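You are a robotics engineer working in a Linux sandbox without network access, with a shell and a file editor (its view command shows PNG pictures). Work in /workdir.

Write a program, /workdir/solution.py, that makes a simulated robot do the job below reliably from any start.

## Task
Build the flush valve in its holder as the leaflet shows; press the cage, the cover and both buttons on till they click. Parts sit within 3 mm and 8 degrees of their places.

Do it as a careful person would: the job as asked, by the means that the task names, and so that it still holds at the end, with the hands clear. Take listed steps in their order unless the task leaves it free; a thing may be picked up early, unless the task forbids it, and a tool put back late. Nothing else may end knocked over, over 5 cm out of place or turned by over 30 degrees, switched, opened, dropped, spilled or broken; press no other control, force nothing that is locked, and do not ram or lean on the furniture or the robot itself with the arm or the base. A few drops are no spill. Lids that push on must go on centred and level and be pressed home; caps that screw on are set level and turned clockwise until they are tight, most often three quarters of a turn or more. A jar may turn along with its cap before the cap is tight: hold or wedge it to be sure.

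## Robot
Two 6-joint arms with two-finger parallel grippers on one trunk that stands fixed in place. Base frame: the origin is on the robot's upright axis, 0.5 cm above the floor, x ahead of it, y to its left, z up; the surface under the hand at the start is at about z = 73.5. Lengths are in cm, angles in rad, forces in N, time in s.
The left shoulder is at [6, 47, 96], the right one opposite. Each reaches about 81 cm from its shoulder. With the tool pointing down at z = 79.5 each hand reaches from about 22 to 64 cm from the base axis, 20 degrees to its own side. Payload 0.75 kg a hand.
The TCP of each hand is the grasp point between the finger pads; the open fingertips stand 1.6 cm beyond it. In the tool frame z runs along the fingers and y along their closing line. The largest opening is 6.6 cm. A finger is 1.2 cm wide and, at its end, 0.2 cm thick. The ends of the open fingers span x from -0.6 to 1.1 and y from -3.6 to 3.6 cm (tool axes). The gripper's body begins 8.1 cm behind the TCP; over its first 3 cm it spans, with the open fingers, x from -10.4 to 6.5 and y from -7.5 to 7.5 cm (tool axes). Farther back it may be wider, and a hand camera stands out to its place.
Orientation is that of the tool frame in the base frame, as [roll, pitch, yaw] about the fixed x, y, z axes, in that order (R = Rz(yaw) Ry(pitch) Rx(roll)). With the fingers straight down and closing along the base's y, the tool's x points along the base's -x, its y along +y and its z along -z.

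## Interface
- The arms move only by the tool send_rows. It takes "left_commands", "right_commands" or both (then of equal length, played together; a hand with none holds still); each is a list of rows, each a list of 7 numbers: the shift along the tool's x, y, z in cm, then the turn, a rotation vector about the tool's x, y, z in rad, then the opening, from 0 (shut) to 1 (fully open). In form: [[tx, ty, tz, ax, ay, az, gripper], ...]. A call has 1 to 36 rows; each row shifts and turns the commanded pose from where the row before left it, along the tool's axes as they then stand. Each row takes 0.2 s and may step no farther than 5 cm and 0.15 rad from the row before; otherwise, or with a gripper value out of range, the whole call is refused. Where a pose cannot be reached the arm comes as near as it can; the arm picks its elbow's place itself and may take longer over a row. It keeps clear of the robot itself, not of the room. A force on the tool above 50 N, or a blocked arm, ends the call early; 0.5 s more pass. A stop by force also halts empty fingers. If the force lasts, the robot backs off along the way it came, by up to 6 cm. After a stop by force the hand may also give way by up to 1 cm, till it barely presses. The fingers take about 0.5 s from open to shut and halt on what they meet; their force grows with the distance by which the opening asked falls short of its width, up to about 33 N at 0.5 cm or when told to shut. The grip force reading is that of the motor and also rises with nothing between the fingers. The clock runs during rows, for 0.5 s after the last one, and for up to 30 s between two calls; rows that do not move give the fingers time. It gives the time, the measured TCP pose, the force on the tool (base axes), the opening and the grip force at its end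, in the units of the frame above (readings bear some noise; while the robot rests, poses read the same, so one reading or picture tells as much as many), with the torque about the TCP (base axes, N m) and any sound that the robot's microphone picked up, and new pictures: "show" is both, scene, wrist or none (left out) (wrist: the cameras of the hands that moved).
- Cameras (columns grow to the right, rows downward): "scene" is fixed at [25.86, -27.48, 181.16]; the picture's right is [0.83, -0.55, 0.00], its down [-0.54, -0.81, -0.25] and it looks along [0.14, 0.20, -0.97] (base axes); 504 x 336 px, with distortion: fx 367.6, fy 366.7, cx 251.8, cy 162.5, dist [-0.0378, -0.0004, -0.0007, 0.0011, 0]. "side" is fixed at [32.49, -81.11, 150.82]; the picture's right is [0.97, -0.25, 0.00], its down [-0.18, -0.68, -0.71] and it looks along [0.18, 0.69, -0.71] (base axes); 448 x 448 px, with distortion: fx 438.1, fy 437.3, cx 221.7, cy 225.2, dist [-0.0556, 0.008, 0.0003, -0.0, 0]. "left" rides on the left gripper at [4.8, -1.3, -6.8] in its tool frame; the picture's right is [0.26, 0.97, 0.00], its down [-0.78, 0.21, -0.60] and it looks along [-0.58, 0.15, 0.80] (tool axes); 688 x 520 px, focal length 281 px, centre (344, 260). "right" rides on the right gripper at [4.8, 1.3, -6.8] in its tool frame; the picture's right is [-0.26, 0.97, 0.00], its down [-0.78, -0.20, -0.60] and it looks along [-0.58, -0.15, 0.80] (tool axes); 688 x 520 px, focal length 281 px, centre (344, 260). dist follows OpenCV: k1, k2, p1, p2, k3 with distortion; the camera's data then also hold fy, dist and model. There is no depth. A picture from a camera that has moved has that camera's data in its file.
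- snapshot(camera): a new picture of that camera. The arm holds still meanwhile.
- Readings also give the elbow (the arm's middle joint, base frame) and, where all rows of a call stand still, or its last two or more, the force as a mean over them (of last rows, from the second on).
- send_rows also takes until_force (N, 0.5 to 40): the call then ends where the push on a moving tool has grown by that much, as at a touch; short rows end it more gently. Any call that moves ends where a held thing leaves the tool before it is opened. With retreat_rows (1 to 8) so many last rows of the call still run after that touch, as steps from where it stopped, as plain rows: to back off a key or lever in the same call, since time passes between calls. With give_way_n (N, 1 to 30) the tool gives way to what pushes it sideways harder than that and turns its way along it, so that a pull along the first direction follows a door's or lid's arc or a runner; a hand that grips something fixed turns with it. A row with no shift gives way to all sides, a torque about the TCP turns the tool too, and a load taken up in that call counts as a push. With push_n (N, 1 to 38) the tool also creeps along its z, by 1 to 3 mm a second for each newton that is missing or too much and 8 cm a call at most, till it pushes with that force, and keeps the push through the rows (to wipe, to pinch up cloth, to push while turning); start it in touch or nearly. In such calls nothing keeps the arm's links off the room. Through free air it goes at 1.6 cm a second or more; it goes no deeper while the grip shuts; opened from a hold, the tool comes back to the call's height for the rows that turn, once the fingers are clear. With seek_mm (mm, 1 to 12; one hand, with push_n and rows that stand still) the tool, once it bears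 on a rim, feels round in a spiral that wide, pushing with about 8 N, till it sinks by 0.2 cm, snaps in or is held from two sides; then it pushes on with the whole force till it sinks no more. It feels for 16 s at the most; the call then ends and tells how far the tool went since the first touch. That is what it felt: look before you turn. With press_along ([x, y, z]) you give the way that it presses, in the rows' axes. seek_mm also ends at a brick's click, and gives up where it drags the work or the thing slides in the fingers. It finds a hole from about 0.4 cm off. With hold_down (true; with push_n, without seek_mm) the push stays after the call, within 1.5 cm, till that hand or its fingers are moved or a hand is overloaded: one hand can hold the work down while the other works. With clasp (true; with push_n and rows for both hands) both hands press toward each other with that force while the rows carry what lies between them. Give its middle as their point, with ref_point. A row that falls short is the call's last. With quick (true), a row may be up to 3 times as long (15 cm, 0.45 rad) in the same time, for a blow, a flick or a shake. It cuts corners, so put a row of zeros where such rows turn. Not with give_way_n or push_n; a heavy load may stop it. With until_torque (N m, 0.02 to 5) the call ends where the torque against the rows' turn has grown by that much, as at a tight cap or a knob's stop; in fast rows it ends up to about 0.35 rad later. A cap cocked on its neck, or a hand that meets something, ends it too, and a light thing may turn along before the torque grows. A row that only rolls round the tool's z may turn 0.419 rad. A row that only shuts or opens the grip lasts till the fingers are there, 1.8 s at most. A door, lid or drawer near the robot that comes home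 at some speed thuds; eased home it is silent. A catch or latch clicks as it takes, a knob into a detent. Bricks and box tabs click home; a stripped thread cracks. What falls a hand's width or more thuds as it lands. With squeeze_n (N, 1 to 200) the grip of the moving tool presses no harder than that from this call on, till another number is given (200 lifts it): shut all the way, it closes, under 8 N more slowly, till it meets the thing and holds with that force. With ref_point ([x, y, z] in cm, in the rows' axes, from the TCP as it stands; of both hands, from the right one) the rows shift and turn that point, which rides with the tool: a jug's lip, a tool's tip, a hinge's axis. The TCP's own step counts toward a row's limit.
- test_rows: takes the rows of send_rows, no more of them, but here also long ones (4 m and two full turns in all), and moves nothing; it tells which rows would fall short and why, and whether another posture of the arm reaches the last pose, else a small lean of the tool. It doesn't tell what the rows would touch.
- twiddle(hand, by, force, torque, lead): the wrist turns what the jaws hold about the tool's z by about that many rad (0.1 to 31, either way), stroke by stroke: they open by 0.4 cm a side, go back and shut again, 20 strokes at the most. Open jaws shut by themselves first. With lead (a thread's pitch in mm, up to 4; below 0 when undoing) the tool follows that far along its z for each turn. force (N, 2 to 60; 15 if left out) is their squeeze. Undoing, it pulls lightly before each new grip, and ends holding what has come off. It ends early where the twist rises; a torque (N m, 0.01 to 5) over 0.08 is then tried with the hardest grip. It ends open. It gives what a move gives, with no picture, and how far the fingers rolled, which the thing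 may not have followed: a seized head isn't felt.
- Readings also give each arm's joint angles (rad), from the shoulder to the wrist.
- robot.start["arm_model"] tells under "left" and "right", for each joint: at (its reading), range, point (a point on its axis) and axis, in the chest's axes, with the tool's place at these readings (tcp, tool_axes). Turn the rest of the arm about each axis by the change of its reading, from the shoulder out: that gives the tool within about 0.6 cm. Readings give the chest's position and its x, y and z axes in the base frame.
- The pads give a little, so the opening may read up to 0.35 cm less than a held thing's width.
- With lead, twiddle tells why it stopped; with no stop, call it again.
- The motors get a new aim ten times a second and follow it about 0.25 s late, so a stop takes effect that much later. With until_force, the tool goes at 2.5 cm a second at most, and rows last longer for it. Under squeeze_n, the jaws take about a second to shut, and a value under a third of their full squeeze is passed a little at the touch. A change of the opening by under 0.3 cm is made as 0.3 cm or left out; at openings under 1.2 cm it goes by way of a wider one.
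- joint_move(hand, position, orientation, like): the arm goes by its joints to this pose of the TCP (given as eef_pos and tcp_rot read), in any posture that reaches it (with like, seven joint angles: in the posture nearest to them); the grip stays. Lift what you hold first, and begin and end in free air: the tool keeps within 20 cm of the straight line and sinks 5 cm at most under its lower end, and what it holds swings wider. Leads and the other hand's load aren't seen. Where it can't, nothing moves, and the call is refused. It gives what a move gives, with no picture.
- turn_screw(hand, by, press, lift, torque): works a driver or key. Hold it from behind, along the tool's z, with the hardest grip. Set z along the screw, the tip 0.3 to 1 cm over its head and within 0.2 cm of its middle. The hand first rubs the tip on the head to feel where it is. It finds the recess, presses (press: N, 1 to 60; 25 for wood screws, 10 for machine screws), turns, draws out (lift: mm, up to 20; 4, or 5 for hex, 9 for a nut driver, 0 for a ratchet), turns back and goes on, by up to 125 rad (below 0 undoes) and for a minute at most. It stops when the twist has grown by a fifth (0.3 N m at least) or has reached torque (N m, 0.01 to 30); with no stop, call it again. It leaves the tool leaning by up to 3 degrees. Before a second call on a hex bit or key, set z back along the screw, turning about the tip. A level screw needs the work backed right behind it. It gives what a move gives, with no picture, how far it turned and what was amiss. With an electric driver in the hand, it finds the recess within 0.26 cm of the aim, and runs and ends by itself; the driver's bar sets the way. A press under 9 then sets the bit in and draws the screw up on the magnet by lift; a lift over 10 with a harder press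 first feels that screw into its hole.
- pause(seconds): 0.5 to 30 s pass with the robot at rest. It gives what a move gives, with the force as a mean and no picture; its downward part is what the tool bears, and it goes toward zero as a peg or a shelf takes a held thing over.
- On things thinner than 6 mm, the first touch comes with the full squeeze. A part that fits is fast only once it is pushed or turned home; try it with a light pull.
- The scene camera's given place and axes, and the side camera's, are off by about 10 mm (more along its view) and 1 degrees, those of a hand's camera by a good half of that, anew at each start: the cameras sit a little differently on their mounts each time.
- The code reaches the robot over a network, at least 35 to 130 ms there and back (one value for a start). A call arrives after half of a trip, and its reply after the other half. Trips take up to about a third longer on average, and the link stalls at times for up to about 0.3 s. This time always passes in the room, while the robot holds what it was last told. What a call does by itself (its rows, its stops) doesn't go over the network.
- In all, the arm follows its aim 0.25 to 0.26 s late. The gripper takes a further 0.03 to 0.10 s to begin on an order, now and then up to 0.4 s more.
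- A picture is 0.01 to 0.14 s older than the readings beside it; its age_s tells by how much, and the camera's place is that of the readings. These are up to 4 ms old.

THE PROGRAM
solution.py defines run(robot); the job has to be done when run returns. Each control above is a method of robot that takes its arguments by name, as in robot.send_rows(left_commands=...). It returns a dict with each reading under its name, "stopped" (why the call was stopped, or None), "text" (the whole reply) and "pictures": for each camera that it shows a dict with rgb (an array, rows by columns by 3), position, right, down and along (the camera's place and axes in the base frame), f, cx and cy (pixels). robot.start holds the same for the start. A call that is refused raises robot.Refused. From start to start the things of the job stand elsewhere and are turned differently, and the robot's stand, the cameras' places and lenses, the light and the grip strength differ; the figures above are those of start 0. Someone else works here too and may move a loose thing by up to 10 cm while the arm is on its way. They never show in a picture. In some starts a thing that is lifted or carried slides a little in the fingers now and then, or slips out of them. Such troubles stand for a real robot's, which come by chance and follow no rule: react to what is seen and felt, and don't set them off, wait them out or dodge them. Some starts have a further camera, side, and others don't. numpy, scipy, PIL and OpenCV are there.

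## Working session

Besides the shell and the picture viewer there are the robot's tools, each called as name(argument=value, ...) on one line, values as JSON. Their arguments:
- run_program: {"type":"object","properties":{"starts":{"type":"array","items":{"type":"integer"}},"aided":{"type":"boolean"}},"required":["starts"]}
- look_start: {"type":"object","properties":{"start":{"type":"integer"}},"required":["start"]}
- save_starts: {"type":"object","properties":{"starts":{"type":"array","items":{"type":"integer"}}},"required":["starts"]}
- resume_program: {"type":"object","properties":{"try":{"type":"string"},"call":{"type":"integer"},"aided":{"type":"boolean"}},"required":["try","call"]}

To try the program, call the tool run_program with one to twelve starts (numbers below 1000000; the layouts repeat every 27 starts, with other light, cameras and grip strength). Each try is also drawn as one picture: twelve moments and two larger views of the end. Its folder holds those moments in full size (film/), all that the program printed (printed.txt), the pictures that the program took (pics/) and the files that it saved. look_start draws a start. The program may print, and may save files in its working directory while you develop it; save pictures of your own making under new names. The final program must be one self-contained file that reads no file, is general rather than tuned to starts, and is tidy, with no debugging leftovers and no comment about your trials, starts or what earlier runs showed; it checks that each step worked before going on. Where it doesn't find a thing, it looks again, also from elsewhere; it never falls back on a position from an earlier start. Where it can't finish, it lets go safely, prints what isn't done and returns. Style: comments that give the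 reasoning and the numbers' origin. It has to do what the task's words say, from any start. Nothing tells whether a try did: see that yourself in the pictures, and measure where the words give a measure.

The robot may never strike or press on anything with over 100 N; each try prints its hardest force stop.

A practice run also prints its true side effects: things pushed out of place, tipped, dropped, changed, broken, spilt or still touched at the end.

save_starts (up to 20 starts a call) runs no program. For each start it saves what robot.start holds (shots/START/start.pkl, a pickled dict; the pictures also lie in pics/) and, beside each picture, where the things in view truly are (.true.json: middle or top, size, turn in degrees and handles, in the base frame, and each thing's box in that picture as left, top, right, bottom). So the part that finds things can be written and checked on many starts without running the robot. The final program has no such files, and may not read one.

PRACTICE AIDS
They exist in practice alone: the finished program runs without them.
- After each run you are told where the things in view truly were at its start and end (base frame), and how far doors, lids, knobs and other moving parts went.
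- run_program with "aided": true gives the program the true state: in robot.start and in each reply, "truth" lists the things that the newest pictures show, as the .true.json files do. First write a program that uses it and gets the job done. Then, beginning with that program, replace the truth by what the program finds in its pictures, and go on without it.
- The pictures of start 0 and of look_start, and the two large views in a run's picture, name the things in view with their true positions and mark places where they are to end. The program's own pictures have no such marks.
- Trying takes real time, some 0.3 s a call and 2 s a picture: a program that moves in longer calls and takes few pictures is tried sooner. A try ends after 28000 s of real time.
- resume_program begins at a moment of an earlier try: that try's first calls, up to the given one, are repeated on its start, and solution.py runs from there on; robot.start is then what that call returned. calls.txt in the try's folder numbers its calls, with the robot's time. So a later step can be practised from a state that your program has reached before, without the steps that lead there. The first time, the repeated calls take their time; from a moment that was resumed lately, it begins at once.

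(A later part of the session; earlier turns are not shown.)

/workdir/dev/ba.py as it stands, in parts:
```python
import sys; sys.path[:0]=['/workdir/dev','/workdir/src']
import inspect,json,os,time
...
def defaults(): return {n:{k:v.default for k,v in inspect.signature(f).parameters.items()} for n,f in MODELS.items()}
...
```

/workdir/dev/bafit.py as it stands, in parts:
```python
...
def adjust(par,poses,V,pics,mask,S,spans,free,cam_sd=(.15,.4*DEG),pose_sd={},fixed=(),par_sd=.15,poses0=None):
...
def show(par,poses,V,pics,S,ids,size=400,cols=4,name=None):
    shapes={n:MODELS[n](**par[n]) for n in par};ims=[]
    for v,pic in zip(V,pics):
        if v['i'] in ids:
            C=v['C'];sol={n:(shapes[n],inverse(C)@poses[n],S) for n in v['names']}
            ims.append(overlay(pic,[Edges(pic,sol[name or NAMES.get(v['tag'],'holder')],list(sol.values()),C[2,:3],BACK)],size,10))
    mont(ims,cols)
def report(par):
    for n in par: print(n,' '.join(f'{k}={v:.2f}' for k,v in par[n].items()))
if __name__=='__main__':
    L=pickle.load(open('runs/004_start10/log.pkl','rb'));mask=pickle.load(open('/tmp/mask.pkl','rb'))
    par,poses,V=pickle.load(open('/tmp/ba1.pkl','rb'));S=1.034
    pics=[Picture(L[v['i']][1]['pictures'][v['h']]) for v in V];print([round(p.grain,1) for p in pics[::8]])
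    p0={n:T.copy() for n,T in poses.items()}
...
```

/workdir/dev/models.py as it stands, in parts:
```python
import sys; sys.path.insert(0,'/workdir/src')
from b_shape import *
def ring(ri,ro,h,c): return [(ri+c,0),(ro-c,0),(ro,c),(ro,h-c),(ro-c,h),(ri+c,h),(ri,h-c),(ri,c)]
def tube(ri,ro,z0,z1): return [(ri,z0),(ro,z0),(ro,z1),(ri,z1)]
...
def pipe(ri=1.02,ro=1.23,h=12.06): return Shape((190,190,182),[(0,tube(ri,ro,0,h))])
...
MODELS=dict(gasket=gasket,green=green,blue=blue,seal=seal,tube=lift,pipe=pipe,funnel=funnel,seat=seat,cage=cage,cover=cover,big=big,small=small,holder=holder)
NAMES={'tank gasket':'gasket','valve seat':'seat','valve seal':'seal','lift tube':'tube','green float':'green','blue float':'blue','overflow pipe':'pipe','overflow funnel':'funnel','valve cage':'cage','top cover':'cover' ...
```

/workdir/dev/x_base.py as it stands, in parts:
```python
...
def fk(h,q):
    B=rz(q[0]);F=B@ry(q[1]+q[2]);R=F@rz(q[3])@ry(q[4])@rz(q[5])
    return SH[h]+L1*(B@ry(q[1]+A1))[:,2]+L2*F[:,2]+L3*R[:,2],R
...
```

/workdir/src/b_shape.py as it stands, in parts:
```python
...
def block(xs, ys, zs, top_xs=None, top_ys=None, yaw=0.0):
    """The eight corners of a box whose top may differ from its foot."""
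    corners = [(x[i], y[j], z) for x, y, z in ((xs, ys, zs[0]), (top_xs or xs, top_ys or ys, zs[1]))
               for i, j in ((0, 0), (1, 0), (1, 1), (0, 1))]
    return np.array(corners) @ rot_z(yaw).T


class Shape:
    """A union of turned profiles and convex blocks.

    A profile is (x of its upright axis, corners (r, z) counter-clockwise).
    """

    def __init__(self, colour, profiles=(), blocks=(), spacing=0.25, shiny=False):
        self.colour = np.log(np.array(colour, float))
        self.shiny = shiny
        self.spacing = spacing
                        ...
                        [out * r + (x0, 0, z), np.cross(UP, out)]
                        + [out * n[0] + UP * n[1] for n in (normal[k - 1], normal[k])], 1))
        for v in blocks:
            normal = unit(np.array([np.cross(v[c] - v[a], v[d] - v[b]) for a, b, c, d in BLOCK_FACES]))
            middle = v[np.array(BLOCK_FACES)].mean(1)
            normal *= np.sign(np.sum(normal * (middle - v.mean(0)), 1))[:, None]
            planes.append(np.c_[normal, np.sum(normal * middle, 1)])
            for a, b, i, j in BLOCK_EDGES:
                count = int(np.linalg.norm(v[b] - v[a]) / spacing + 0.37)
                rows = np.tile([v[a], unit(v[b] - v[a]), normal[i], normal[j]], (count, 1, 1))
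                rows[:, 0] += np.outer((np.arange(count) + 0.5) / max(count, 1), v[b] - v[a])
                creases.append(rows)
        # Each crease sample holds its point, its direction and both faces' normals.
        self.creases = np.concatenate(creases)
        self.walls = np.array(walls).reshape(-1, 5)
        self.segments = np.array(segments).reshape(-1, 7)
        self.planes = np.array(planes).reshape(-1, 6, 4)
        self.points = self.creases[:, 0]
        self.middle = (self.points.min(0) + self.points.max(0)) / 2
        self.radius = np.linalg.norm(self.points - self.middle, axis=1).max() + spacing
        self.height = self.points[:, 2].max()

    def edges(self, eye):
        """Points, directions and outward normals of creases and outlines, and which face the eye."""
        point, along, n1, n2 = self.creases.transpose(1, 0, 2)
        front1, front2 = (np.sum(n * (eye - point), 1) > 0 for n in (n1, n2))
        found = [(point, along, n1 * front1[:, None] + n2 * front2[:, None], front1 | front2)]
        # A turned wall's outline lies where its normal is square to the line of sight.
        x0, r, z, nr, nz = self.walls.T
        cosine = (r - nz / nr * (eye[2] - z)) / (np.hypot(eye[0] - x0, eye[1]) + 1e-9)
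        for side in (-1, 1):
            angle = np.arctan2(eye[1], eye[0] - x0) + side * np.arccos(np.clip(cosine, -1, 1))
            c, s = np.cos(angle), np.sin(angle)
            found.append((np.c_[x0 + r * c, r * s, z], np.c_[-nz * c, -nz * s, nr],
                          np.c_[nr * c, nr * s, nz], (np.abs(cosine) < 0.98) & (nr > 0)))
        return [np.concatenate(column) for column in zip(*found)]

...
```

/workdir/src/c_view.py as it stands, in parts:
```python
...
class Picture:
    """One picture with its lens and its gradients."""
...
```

View /tmp/a.png

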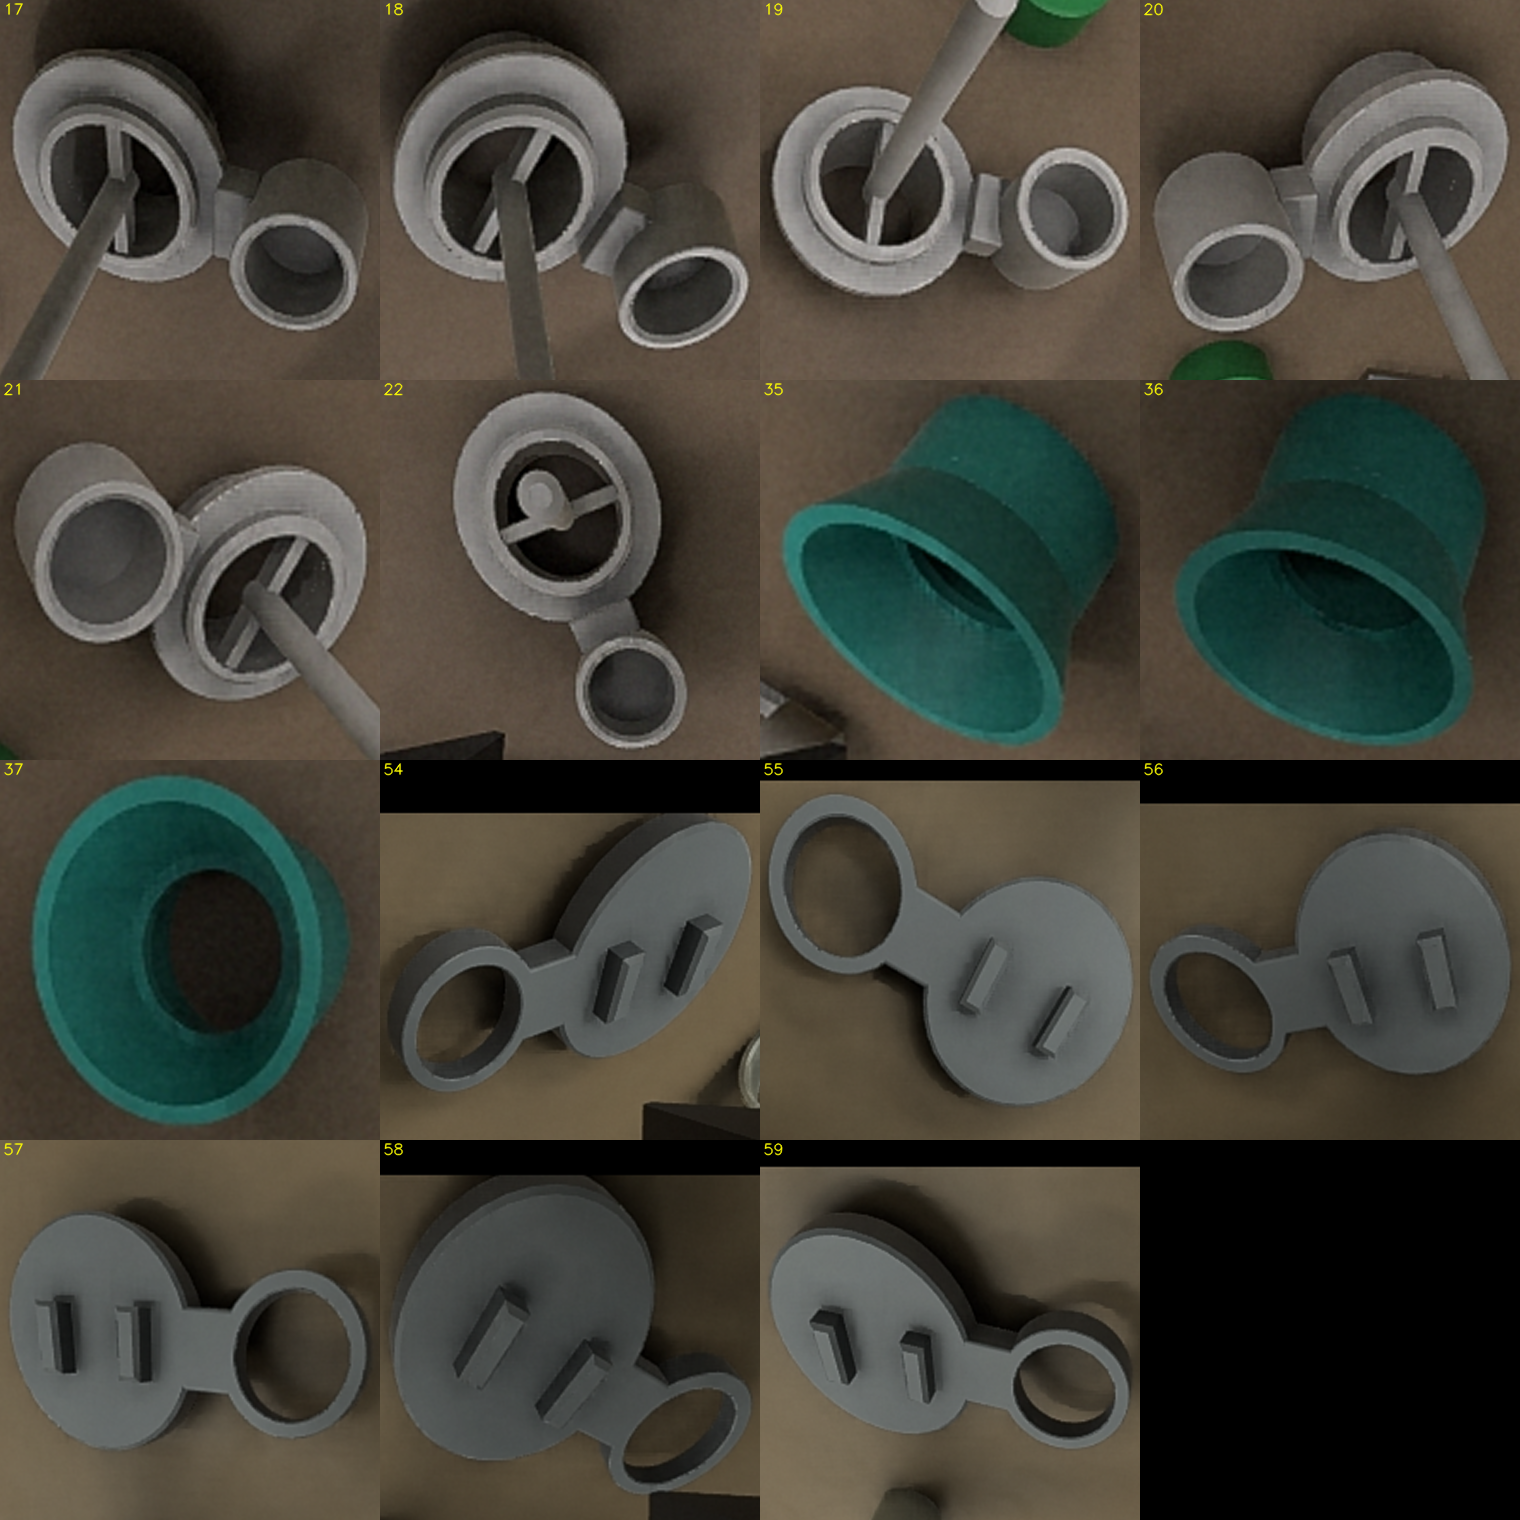

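```bash
cd /workdir && cat > src/a_math.py <<'E'
import functools
import itertools

import cv2
import numpy as np
from scipy.spatial import ConvexHull
from scipy.spatial.transform import Rotation

# ---------------------------------------------------------------------------
# Frames. A pose is a 4 x 4 matrix; lengths are in cm and angles in rad.
# Most helpers also take stacks of their arguments.
# ---------------------------------------------------------------------------
DEG = np.pi / 180
UP = np.array([0.0, 0.0, 1.0])


def rot(axis, angle):
    i, j = (axis + 1) % 3, (axis + 2) % 3
    R = np.zeros(np.shape(angle) + (3, 3))
    R[..., axis, axis] = 1
    R[..., i, i] = R[..., j, j] = np.cos(angle)
    R[..., j, i] = np.sin(angle)
    R[..., i, j] = -R[..., j, i]
    return R


rot_x, rot_y, rot_z = (functools.partial(rot, axis) for axis in range(3))


def turn(rotvec):
    return cv2.Rodrigues(np.array(rotvec, float))[0]


def rotvec_of(R):
    return Rotation.from_matrix(R).as_rotvec()


def swing(a, b):
    """The shortest turn that takes direction a to direction b."""
    axis = np.cross(a, b) + (1e-9, 0, 0)
    return turn(unit(axis) * np.arctan2(np.linalg.norm(axis), np.dot(a, b)))


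def frame(p=(0, 0, 0), R=np.eye(3)):
    T = np.zeros(np.broadcast_shapes(np.shape(p)[:-1], np.shape(R)[:-2]) + (4, 4))
    T[..., :3, :3], T[..., :3, 3], T[..., 3, 3] = R, p, 1
    return T


def inverse(T):
    R = T[..., :3, :3].swapaxes(-1, -2)
    return frame(-(R @ T[..., :3, 3:])[..., 0], R)


def apply(T, points):
    return np.asarray(points, float) @ T[:3, :3].T + T[:3, 3]


def about(point, R):
    """The motion that turns by R round a point."""
    return frame(point - R @ point, R)


def nudge(six):
    """The small motion given by a shift and a rotation vector."""
    return frame(six[:3], turn(six[3:6]))


def offset(A, B):
    """Shift and rotation vector from pose A to pose B, in A's axes."""
    D = inverse(A) @ B
    return np.r_[D[:3, 3], rotvec_of(D[:3, :3])]


def adjoint(T):
    """Rewrites a nudge of the frame T as a nudge of the frame that T is given in."""
    A = np.zeros((6, 6))
    A[:3, :3] = A[3:, 3:] = T[:3, :3]
    x, y, z = T[:3, 3]
    A[:3, 3:] = np.array([[0, -z, y], [z, 0, -x], [-y, x, 0]]) @ T[:3, :3]
    return A


def spread(shift, angle):
    """The covariance of a nudge, from standard deviations (one, or one for each axis)."""
    return np.diag(np.r_[np.ones(3) * shift, np.ones(3) * angle] ** 2)


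def raised(T, height):
    return frame(np.multiply.outer(height, UP)) @ T


def length(v):
    return np.linalg.norm(v, axis=-1)


def unit(v):
    return v / (length(v)[..., None] + 1e-15)


def wrap(a, period=2 * np.pi):
    return (a + period / 2) % period - period / 2


def yaw_of(T):
    return np.arctan2(T[1, 0], T[0, 0])


def tilt_of(T):
    return np.arccos(np.clip(T[..., 2, 2], -1, 1))
E
cat > /tmp/l.py <<'E'
import sys; sys.path[:0]=['/workdir/dev','/workdir/src']
from bafit import *
import models
def seat(ri=1.68,rs=2.07,z1=2.2,rf=2.95,z2=2.62,rr=2.12,z3=3.23,rq=1.97,zq=3.08,rod=.39,h=11.67,rt=.19,ht=.22,X=5.15,ro=1.67,rc=1.33,z4=2.23,z5=4.7,z6=2.65,bw=.96,b0=2.17,b1=3.31,b2=2.74,sw=.13,s1=2.6):
    return Shape((190,190,182),[(0,[(ri,0),(rs,0),(rs,z1),(rf,z1),(rf,z2),(rr,z2),(rr,zq),(rq,z3),(ri,z3)]),(0,[(0,s1),(rod,s1),(rod,h-ht),(rt,h),(0,h)]),(X,[(0,z4),(ro,z4),(ro,z5),(rc,z5),(rc,z6),(0,z6)])],[block((b2,3.75),(-bw,bw),(b0,b1)),block((-sw,sw),(-1.7,1.7),(s1-.8,s1))])
def cover(rp=2.2,z1=.74,ro=2.65,z2=1.55,X=5.12,ri=1.37,rr=1.72,z3=.85,z4=1.6,bw=.87,x1=-.94,x2=1.29,lw=.29,ll=.8,tw=.17,tl=.7,h=2.18):
    return Shape((115,115,122),[(0,[(0,0),(rp,0),(rp,z1),(ro,z1),(ro,z2),(0,z2)]),(X,tube(ri,rr,z1,z2))],[block((2.4,3.7),(-bw,bw),(z1+.01,z2-.01))]+[block((x-lw,x+lw),(-ll,ll),(z2,h),(x-tw,x+tw),(-tl,tl)) for x in (x1,x2)])
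MODELS['seat']=seat;MODELS['cover']=cover
L=pickle.load(open('runs/004_start10/log.pkl','rb'));mask=pickle.load(open('dev/mask.pkl','rb'))
par,poses,V=pickle.load(open('dev/ba3.pkl','rb'));S=1.034
V=[v for v in V if v['tag'] in('valve seat','top cover')]
pics=[Picture(L[v['i']][1]['pictures'][v['h']]) for v in V]
d=defaults();par['seat']=d['seat'];par['cover']=d['cover']
for v in V: v['C0']=v['C']
sd={'seat':[.1,.1,.01,.001,.001,.02],'cover':[.1,.1,.01,.02,.02,.02]}
adjust(par,poses,V,pics,mask,S,[3,3,3,2,2,2,2],['seat','cover'],(.1,.3*DEG),pose_sd=sd,par_sd=.08)
report({k:par[k] for k in('seat','cover')});print(tilt_of(poses['cover'])/DEG)
show(par,poses,V,pics,S,(17,20,21,22,54,56,58,59),380)
E
python3 /tmp/l.py
```

```text
{'seat': 0.29, 'tube': 0.16, 'blue': 0.2, 'gasket': 0.16, 'green': 0.3, 'holder': 0.42, 'seal': 0.35, 'pipe': 0.36, 'funnel': 0.38, 'big': 0.4, 'cage': 0.46, 'cover': 0.29, 'small': 0.87}
seat ri=1.76 rs=2.08 z1=2.19 rf=2.95 z2=2.62 rr=2.14 z3=3.23 rq=2.01 zq=3.06 rod=0.39 h=11.67 rt=0.20 ht=0.22 X=5.15 ro=1.66 rc=1.33 z4=2.24 z5=4.69 z6=2.65 bw=0.96 b0=2.17 b1=3.31 b2=2.74 sw=0.10 s1=2.61
cover rp=2.21 z1=0.75 ro=2.65 z2=1.57 X=5.12 ri=1.37 rr=1.72 z3=0.85 z4=1.60 bw=0.87 x1=-0.94 x2=1.29 lw=0.26 ll=0.80 tw=0.27 tl=0.77 h=2.17
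0.49808466702510423
```

View /tmp/a.png

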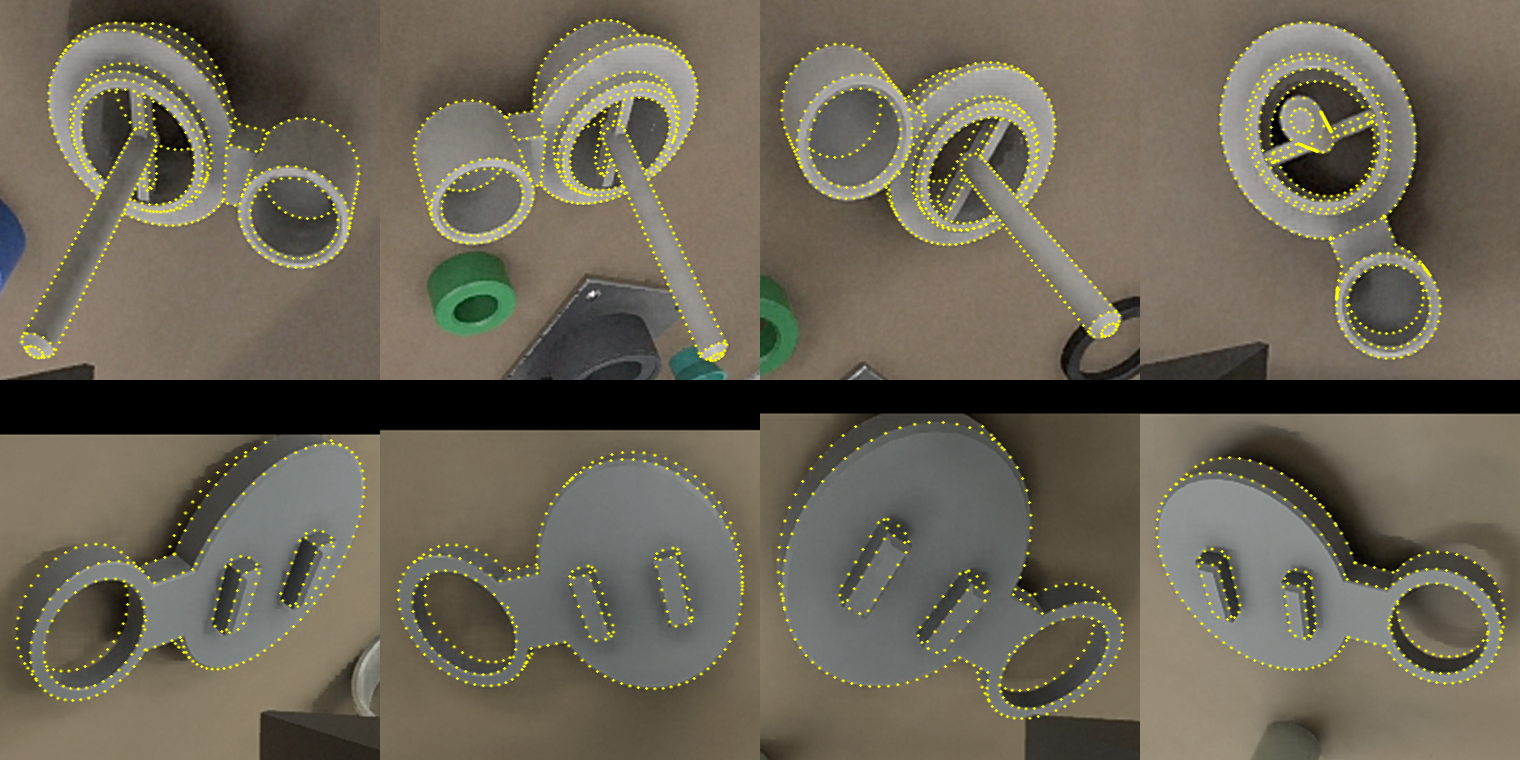

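```bash
cd /workdir && python3 - <<'E'
s=open('src/b_shape.py').read()
s=s.replace('''class Shape:
''','''def ring(inner, outer, bottom, top, chamfer=0.0):
    """The profile of a tube; a chamfer breaks all four of its edges."""
    if not chamfer:
        return [(inner, bottom), (outer, bottom), (outer, top), (inner, top)]
    c = chamfer
    return [(inner + c, bottom), (outer - c, bottom), (outer, bottom + c), (outer, top - c),
            (outer - c, top), (inner + c, top), (inner, top - c), (inner, bottom + c)]


class Shape:
''')
s=s.replace('''        self.points = self.creases[:, 0]
''','''        self.corners = np.array(blocks).reshape(-1, 3)
        self.points = self.creases[:, 0]
''')
s=s.replace('''    def edges(self, eye):''','''    @functools.cached_property
    def skin(self):
        """Points about 7 mm apart on the edges and turned walls, for keeping clear of the solid."""
        x0, r, z = self.walls.T[:3, :, None]
        angle = np.arange(24) * 15 * DEG
        walls = np.stack([x0 + r * np.cos(angle), r * np.sin(angle), z + 0 * angle], -1)
        points = np.r_[self.points, walls.reshape(-1, 3)]
        points = points[np.argsort(-length(points - self.middle))]
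        return points[np.unique(np.round(points / 0.7), axis=0, return_index=True)[1]]

    def distance(self, poses, points):
        """For each pose of this solid's blocks, the least distance of the points (below 0: inside).

        The farthest face plane of a block stands for the distance, which errs on the safe side.
        """
        points = np.c_[points, np.ones(len(points))].T.astype(np.float32)
        planes = self.planes.transpose(1, 0, 2).reshape(-1, 4) * (1, 1, 1, -1)
        return np.array([(moved @ points).reshape(6, -1).max(0).min(initial=99)
                         for moved in (planes @ inverse(poses)).astype(np.float32)])

    def edges(self, eye):''')
s=s.replace("np.linalg.norm(v[b] - v[a])","length(v[b] - v[a])").replace("np.linalg.norm(self.points - self.middle, axis=1)","length(self.points - self.middle)")
open('src/b_shape.py','w').write(s)
E
cat > src/d_robot.py <<'E'
from c_view import *  #DEV


# ---------------------------------------------------------------------------
# The robot's build: link lengths and joint ranges as in its arm model, the
# hand as in its description and as its own camera shows it.
# ---------------------------------------------------------------------------
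SHOULDER = {"left": frame((6, 47, 96)), "right": frame((6, -47, 96))}
UPPER_ARM, CRANK = np.hypot(5.955, 30), np.arctan2(5.955, 30)
FOREARM, HAND = 30.0, 19.97
# The elbow stays 20 degrees short of straight and the wrist 12 degrees, since
# a straight joint would let the arm choose another posture than the planned one.
LOWEST = np.array([-2.0, -1.7, CRANK + 20 * DEG, -2.95, 12 * DEG, -2.95])
HIGHEST = np.array([2.0, 1.2, 2.9, 2.95, 2.1, 2.95])
WIDEST = 6.6
# The middle of the last square centimetre of a finger's pad, in the tool frame.
PAD = np.array([0.34, 0.0, 1.1])
DOWN = np.diag([-1.0, 1.0, -1.0])
BLACK = (25, 25, 25)
LINK = Shape(BLACK, blocks=[block((-3.5, 3.5), (-4, 4), (-3, 32))], spacing=1.5)


def joint_frames(q):
    """The frame after each of the six joints, from the shoulder; the last one is the tool's."""
    q = np.moveaxis(q, -1, 0)
    steps = [(0, rot_z(q[0])), (0, rot_y(q[1] + CRANK)), (UPPER_ARM, rot_y(q[2] - CRANK)),
             (FOREARM, rot_z(q[3])), (0, rot_y(q[4])), (HAND, rot_z(q[5]))]
    return list(itertools.accumulate((frame(reach * UP, R) for reach, R in steps), np.matmul))


def tool_at(q):
    return joint_frames(q)[-1]


def joints_for(T):
    """The joint angles, elbow up, for a tool pose given from the shoulder."""
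    wrist = T[..., :3, 3] - HAND * T[..., :3, 2]
    span = length(wrist)
    waist, pitch = np.arctan2(wrist[..., 1], wrist[..., 0]), np.arccos(wrist[..., 2] / span)
    upper, fore = (pitch + side * np.arccos(np.clip((a * a + span ** 2 - b * b) / (2 * a * span), -1, 1))
                   for side, a, b in ((-1, UPPER_ARM, FOREARM), (1, FOREARM, UPPER_ARM)))
    R = rot_y(-fore) @ rot_z(-waist) @ T[..., :3, :3]
    return np.stack([waist, upper - CRANK, fore - upper + CRANK, np.arctan2(R[..., 1, 2], R[..., 0, 2]),
                     tilt_of(R), np.arctan2(R[..., 2, 1], -R[..., 2, 0])], -1)


def jacobian(q):
    """The nudge of the tool, in its own axes, for a turn of each joint."""
    frames = joint_frames(q)
    back = inverse(frames[-1])
    return np.array([adjoint(back @ F)[:, 3 + axis] for F, axis in zip(frames, (2, 1, 1, 2, 1, 2))]).T


def strain(q):
    """How awkward a posture is: 0 when easy, about 1 for each joint at a limit, infinite beyond."""
    room = np.minimum(q - LOWEST, HIGHEST - q) / (np.array([10, 5, 25, 90, 25, 50]) * DEG)
    return np.where(room.min(-1) < 0, np.inf, np.sum(np.maximum(1 - room, 0) ** 2, -1))


def leaning(azimuth, tilt):
    """The tool's axes with a level closing line, the fingers tilted from straight down to an azimuth.

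    With a positive tilt the hand's camera is underneath.
    """
    return rot_z(azimuth) @ rot_y(-tilt) @ DOWN


@functools.lru_cache(maxsize=None)
def _hand_shapes(gap):
    finger = block((-1.75, 1.694), (0.435, 2.126), (-2.8, 1.6), (-0.159, 0.836), (0, 0.166))
    knuckle = block((-2.8, 2.6), (0.7, 3.1), (-8.1, -2.5), (-1.8, 1.8), (0.35, 2.6))
    fingers, knuckles = ([(b + (0, gap / 2, 0)) * (1, side, 1) for side in (1, -1)] for b in (finger, knuckle))
    rest = knuckles + [block((-3.5, 3.5), (-7.5, 7.5), (-11.5, -8.1)),    # rail
                       block((-3.5, 3.5), (-4, 4), (-22, -11.5)),         # motors
                       block((-11.1, -3.5), (-2.3, 2.3), (-14, -9.3))]    # bracket
    camera = block((3.3, 6.5), (-3, 3), (-9.5, -6.3))
    return (Shape(BLACK, blocks=fingers, spacing=0.12), Shape(BLACK, blocks=rest, spacing=1.5),
            Shape(BLACK, blocks=fingers + rest + [camera], spacing=0.8))


def hand_shapes(gap):
    """The fingers, what else hides things from the hand's camera, and the whole hand."""
    return _hand_shapes(round(float(gap), 2))
E
cat > src/e_parts.py <<'E'
from d_robot import *  #DEV


# ---------------------------------------------------------------------------
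# The kit. The proportions were measured in close-up pictures; its actual size
# is one common scale that the program measures anew. Each part's frame has z
# along the valve's axis, from the part's foot, and x toward the overflow pipe.
# ---------------------------------------------------------------------------
WHITE, GREY, CHROME = (190, 190, 182), (115, 115, 122), (120, 120, 115)
PIPE_X = 5.15
LUGS = (-0.94, 1.29)


def button(half_width, dot):
    return Shape(CHROME, [(0, ring(0, dot, 1.36, 1.39))],
                 [block((-half_width, half_width), (-1.63, 1.63), (0, 1.38))], spacing=0.15, shiny=True)


SHAPES = {
    "holder": Shape(
        (60, 60, 64), [(0, [(2.23, 0.6), (3.43, 0.6), (3.43, 3.6), (3.1, 3.6), (3.1, 3.35), (2.23, 3.35)])],
        [block((-5.56, 9.55), (-4.58, 4.58), (0, 0.6)), block((3.93, 6.47), (-2.15, 2.15), (0.6, 4.31))]
        + [block((4.3, 6.1), (1.72, 2.17), (4.31, 5.21), top_ys=(2.08, 2.17)) * (1, side, 1) for side in (1, -1)],
        spacing=0.35, shiny=True),
    "gasket": Shape((28, 28, 28), [(0, ring(2.23, 2.97, 0, 0.8))]),
    "seat": Shape(
        WHITE,
        [(0, [(1.76, 0), (2.08, 0), (2.08, 2.19), (2.95, 2.19), (2.95, 2.62), (2.14, 2.62), (2.14, 3.06),
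              (2.01, 3.23), (1.76, 3.23)]),
         (0, [(0, 2.61), (0.39, 2.61), (0.39, 11.45), (0.2, 11.67), (0, 11.67)]),
         (PIPE_X, [(0, 2.24), (1.66, 2.24), (1.66, 4.69), (1.33, 4.69), (1.33, 2.65), (0, 2.65)])],
        [block((2.74, 3.75), (-0.96, 0.96), (2.17, 3.31)), block((-0.1, 0.1), (-1.8, 1.8), (1.81, 2.61))]),
    "seal": Shape((150, 40, 35), [(0, [(0.45, 0), (2.07, 0), (2.07, 0.27), (0.88, 0.27), (0.88, 1.11),
                                       (0.78, 1.21), (0.45, 1.21)])]),
    "tube": Shape(GREY, [(0, [(0.95, 0), (1.98, 0), (1.98, 1.09), (1.08, 1.09), (1.08, 7.12), (0.94, 7.26),
                              (0.45, 7.26), (0.45, 1.0), (0.95, 1.0)])]),
    "green float": Shape((45, 120, 60), [(0, ring(1.14, 2.08, 0, 1.98, 0.13))]),
    "blue float": Shape((45, 85, 165), [(0, ring(1.14, 2.08, 0, 2.74, 0.13))]),
    "cage": Shape(
        WHITE, [(0, ring(2.23, 2.56, 0, 1.37)), (0, ring(2.23, 2.56, 6.12, 9.06))],
        [block((2.19, 2.51), (-0.58, 0.58), (1.27, 6.22), yaw=yaw * DEG) for yaw in (45, 135, 225, 315)]),
    "pipe": Shape(WHITE, [(0, ring(1.08, 1.28, 0, 12.08))]),
    "cover": Shape(
        GREY,
        [(0, [(0, 0), (2.2, 0), (2.2, 0.75), (2.65, 0.75), (2.65, 1.35), (2.5, 1.6), (0, 1.6)]),
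         (PIPE_X, ring(1.37, 1.72, 0.87, 1.6))],
        [block((2.3, 3.7), (-0.86, 0.86), (0.88, 1.59))]
        + [block((x - 0.28, x + 0.28), (-0.8, 0.8), (1.6, 2.18), (x - 0.2, x + 0.2), (-0.74, 0.74)) for x in LUGS]),
    "funnel": Shape((35, 135, 130), [(0, [(1.37, 0), (1.56, 0), (1.56, 1.45), (2.08, 2.76), (1.81, 2.76),
                                          (1.3, 1.41), (1.08, 1.41), (1.08, 1.1), (1.37, 1.1)])]),
    "big button": button(1.12, 0.63),
    "small button": button(0.7, 0.31),
}

# Grips are tried from all these sides of a part and at all these tilts to its axis.
AZIMUTHS, TILTS = np.meshgrid(np.arange(0, 360, 10) * DEG, np.arange(-180, 180, 5) * DEG, indexing="ij")


class Part:
    """What the leaflet and the part's shape say about handling it.

    host, place: the part that locates it, and where its origin lies in that part's frame.
    entries: heights above its place at which it meets a lead-in, from the top down.
    grip: height and half width at which the pads take it (two half widths for a box).
    folds: how many times it looks the same in a turn (0: round); reversible: also upside down.
    """

    def __init__(self, name, host, place, entries, grip, folds=0, reversible=False, clicks=False):
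        self.name, self.shape, self.host, self.entries = name, SHAPES[name], host, entries
        self.place = np.array([place[0], 0.0, place[1]])
        self.grip_point, self.boxy = grip[0] * UP, len(grip) > 2
        self.half_widths = np.where(np.abs(np.sin(AZIMUTHS)) > 0.7, grip[1], grip[-1])
        self.folds, self.reversible, self.clicks = folds, reversible, clicks

    @functools.cached_property
    def rests(self):
        """The turns that lay it on each face it can rest on, upright first."""
        points = self.shape.points - self.shape.skin.mean(0)
        faces = ConvexHull(points).equations
        downs = [-UP]
        for face in faces[np.argsort(-faces[:, 3])]:
            down = face[:3] * (1, 1, -1 if self.reversible and face[2] > 0 else 1)
            # It rests on a face of its hull if its middle lies over that face.
            stable = np.all(faces[:, :3] @ (-face[3] * face[:3]) + faces[:, 3] < 0.005)
            alike = rot_z(np.linspace(0, 2 * np.pi, (self.folds or 36) + 1)) @ down
            if stable and np.max(alike @ np.transpose(downs)) < np.cos(20 * DEG):
                downs.append(down)
        return [swing(down, -UP) for down in downs]

    def resting(self, R, spot, scale):
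        """Its pose when it lies on the table turned by R, with its middle over a spot."""
        middle = R @ self.shape.middle * scale
        return frame((*(spot[:2] - middle[:2]), -scale * np.min(self.shape.points @ R[2])), R)


# In the leaflet's order.
PARTS = {part.name: part for part in (
    Part("holder", None, (0, 0), (), (0, 0), folds=1),
    Part("gasket", "holder", (0, 3.35), (0.3,), (0.95, 2.97), reversible=True),
    Part("seat", "holder", (0, 2.05), (2.1,), (7.0, 0.39), folds=1),
    Part("seal", "seat", (0, 3.23), (8.44,), (1.15, 0.88)),
    Part("tube", "seat", (0, 3.5), (7.2,), (5.0, 1.08)),
    Part("green float", "tube", (0, 1.09), (6.2,), (1.3, 2.08), reversible=True),
    Part("blue float", "tube", (0, 3.07), (4.2,), (1.8, 2.08), reversible=True),
    Part("cage", "seat", (0, 2.62), (6.7, 0.9), (7.7, 2.56), folds=4, clicks=True),
    Part("pipe", "seat", (PIPE_X, 2.65), (2.05,), (10.0, 1.28), reversible=True),
    Part("cover", "cage", (0, 8.31), (3.0, 0.75), (1.4, 2.65), folds=1, clicks=True),
    Part("funnel", "pipe", (0, 10.98), (1.1,), (2.6, 2.08)),
    Part("big button", "cover", (LUGS[0], 1.6), (0.6,), (1.0, 1.12, 1.63), folds=2, clicks=True),
    Part("small button", "cover", (LUGS[1], 1.6), (0.6,), (1.0, 0.7, 1.63), folds=2, clicks=True))}
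E
cat > /tmp/l.py <<'E'
import sys,time; sys.path[:0]=['/workdir/dev','/workdir/src']
from e_parts import *
np.set_printoptions(precision=2,suppress=True,linewidth=170)
for n,p in PARTS.items():
    t=time.time();print(n,len(p.shape.skin),p.shape.skin.mean(0),[-R[2] for R in p.rests],round(time.time()-t,2))
q=np.array([.3,.4,1.,.5,.9,-.3]);print(joints_for(tool_at(q)))
import x_base as xb
print(xb.fk('left',q)[0],(SHOULDER['left']@tool_at(q))[:3,3]);print(jacobian(q)[:,1],offset(tool_at(q),tool_at(q+[0,1e-5,0,0,0,0]))/1e-5)
t=time.time();T=frame((40,0,-15),leaning(AZIMUTHS,TILTS));s=strain(joints_for(T));print(np.isfinite(s).sum(),time.time()-t)
t=time.time();d=hand_shapes(5)[2].distance(T[np.isfinite(s)][:300],np.random.rand(2000,3));print(time.time()-t)
E
python3 /tmp/l.py
```

```text
holder 488 [ 1.3  -0.    1.66] [array([-0., -0., -1.]), array([-0.2 , -0.  ,  0.98]), array([ 0.05, -0.87,  0.49]), array([0.05, 0.87, 0.49])] 0.0
gasket 96 [-0.03 -0.03  0.4 ] [array([-0., -0., -1.]), array([-0.63, -0.78, -0.  ])] 0.01
seat 392 [1.25 0.01 3.06] [array([-0., -0., -1.]), array([0.13, 0.95, 0.28]), array([ 0.13, -0.95,  0.28]), array([ 0.24,  0.9 , -0.37]), array([ 0.24, -0.9 , -0.37]), array([ 0.43, -0.  , -0.9 ]), array([ 0.41,  0.39, -0.83]), array([ 0.4 , -0.45, -0.8 ]), array([-0.95, -0.12,  0.28]), array([-0.92, -0.11, -0.37]), array([ 0.73, -0.  ,  0.69]), array([ 1., -0., -0.])] 0.01
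seal 51 [-0.02  0.01  0.41] [array([-0., -0., -1.]), array([-0., -0.,  1.])] 0.01
tube 202 [ 0.01 -0.01  2.62] [array([-0., -0., -1.]), array([ 0.83, -0.54,  0.15]), array([-0., -0.,  1.])] 0.01
green float 120 [ 0.   -0.01  1.1 ] [array([-0., -0., -1.]), array([-0., -1., -0.])] 0.01
blue float 144 [-0.   -0.02  1.5 ] [array([-0., -0., -1.]), array([-0.12, -0.99, -0.  ])] 0.01
cage 368 [-0.   -0.01  4.95] [array([-0., -0., -1.]), array([-0.22, -0.98, -0.  ]), array([ 0.17, -0.99, -0.  ]), array([-0.65, -0.76, -0.  ]), array([-0., -0.,  1.])] 0.01
pipe 360 [-0.01 -0.01  5.96] [array([-0., -0., -1.]), array([-0.92, -0.38, -0.  ])] 0.01
cover 158 [1.3  0.01 1.04] [array([-0., -0., -1.]), array([-0., -0.,  1.]), array([0.18, 0.98, 0.  ]), array([ 0.18, -0.98,  0.  ]), array([-1.  ,  0.1 , -0.01]), array([ 1.  , -0.  , -0.01])] 0.01
funnel 128 [0.01 0.01 1.59] [array([-0., -0., -1.]), array([-0., -0.,  1.]), array([ 0.87,  0.46, -0.19])] 0.01
big button 44 [-0.02 -0.    0.79] [array([-0., -0., -1.]), array([-0., -0.,  1.]), array([-1., -0., -0.]), array([-0., -1., -0.])] 0.0
small button 29 [-0.01  0.    0.67] [array([-0., -0., -1.]), array([-1., -0., -0.]), array([-0., -0.,  1.]), array([-0.,  1., -0.])] 0.0
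[ 0.3  0.4  1.   0.5  0.9 -0.3]
[ 62.34  72.28 114.99] [ 62.34  72.28 114.99]
[ 35.97 -20.81  48.9    0.03   0.93   0.38] [ 35.97 -20.81  48.9    0.03   0.93   0.38]
1176 0.0013310909271240234
0.013242483139038086
```

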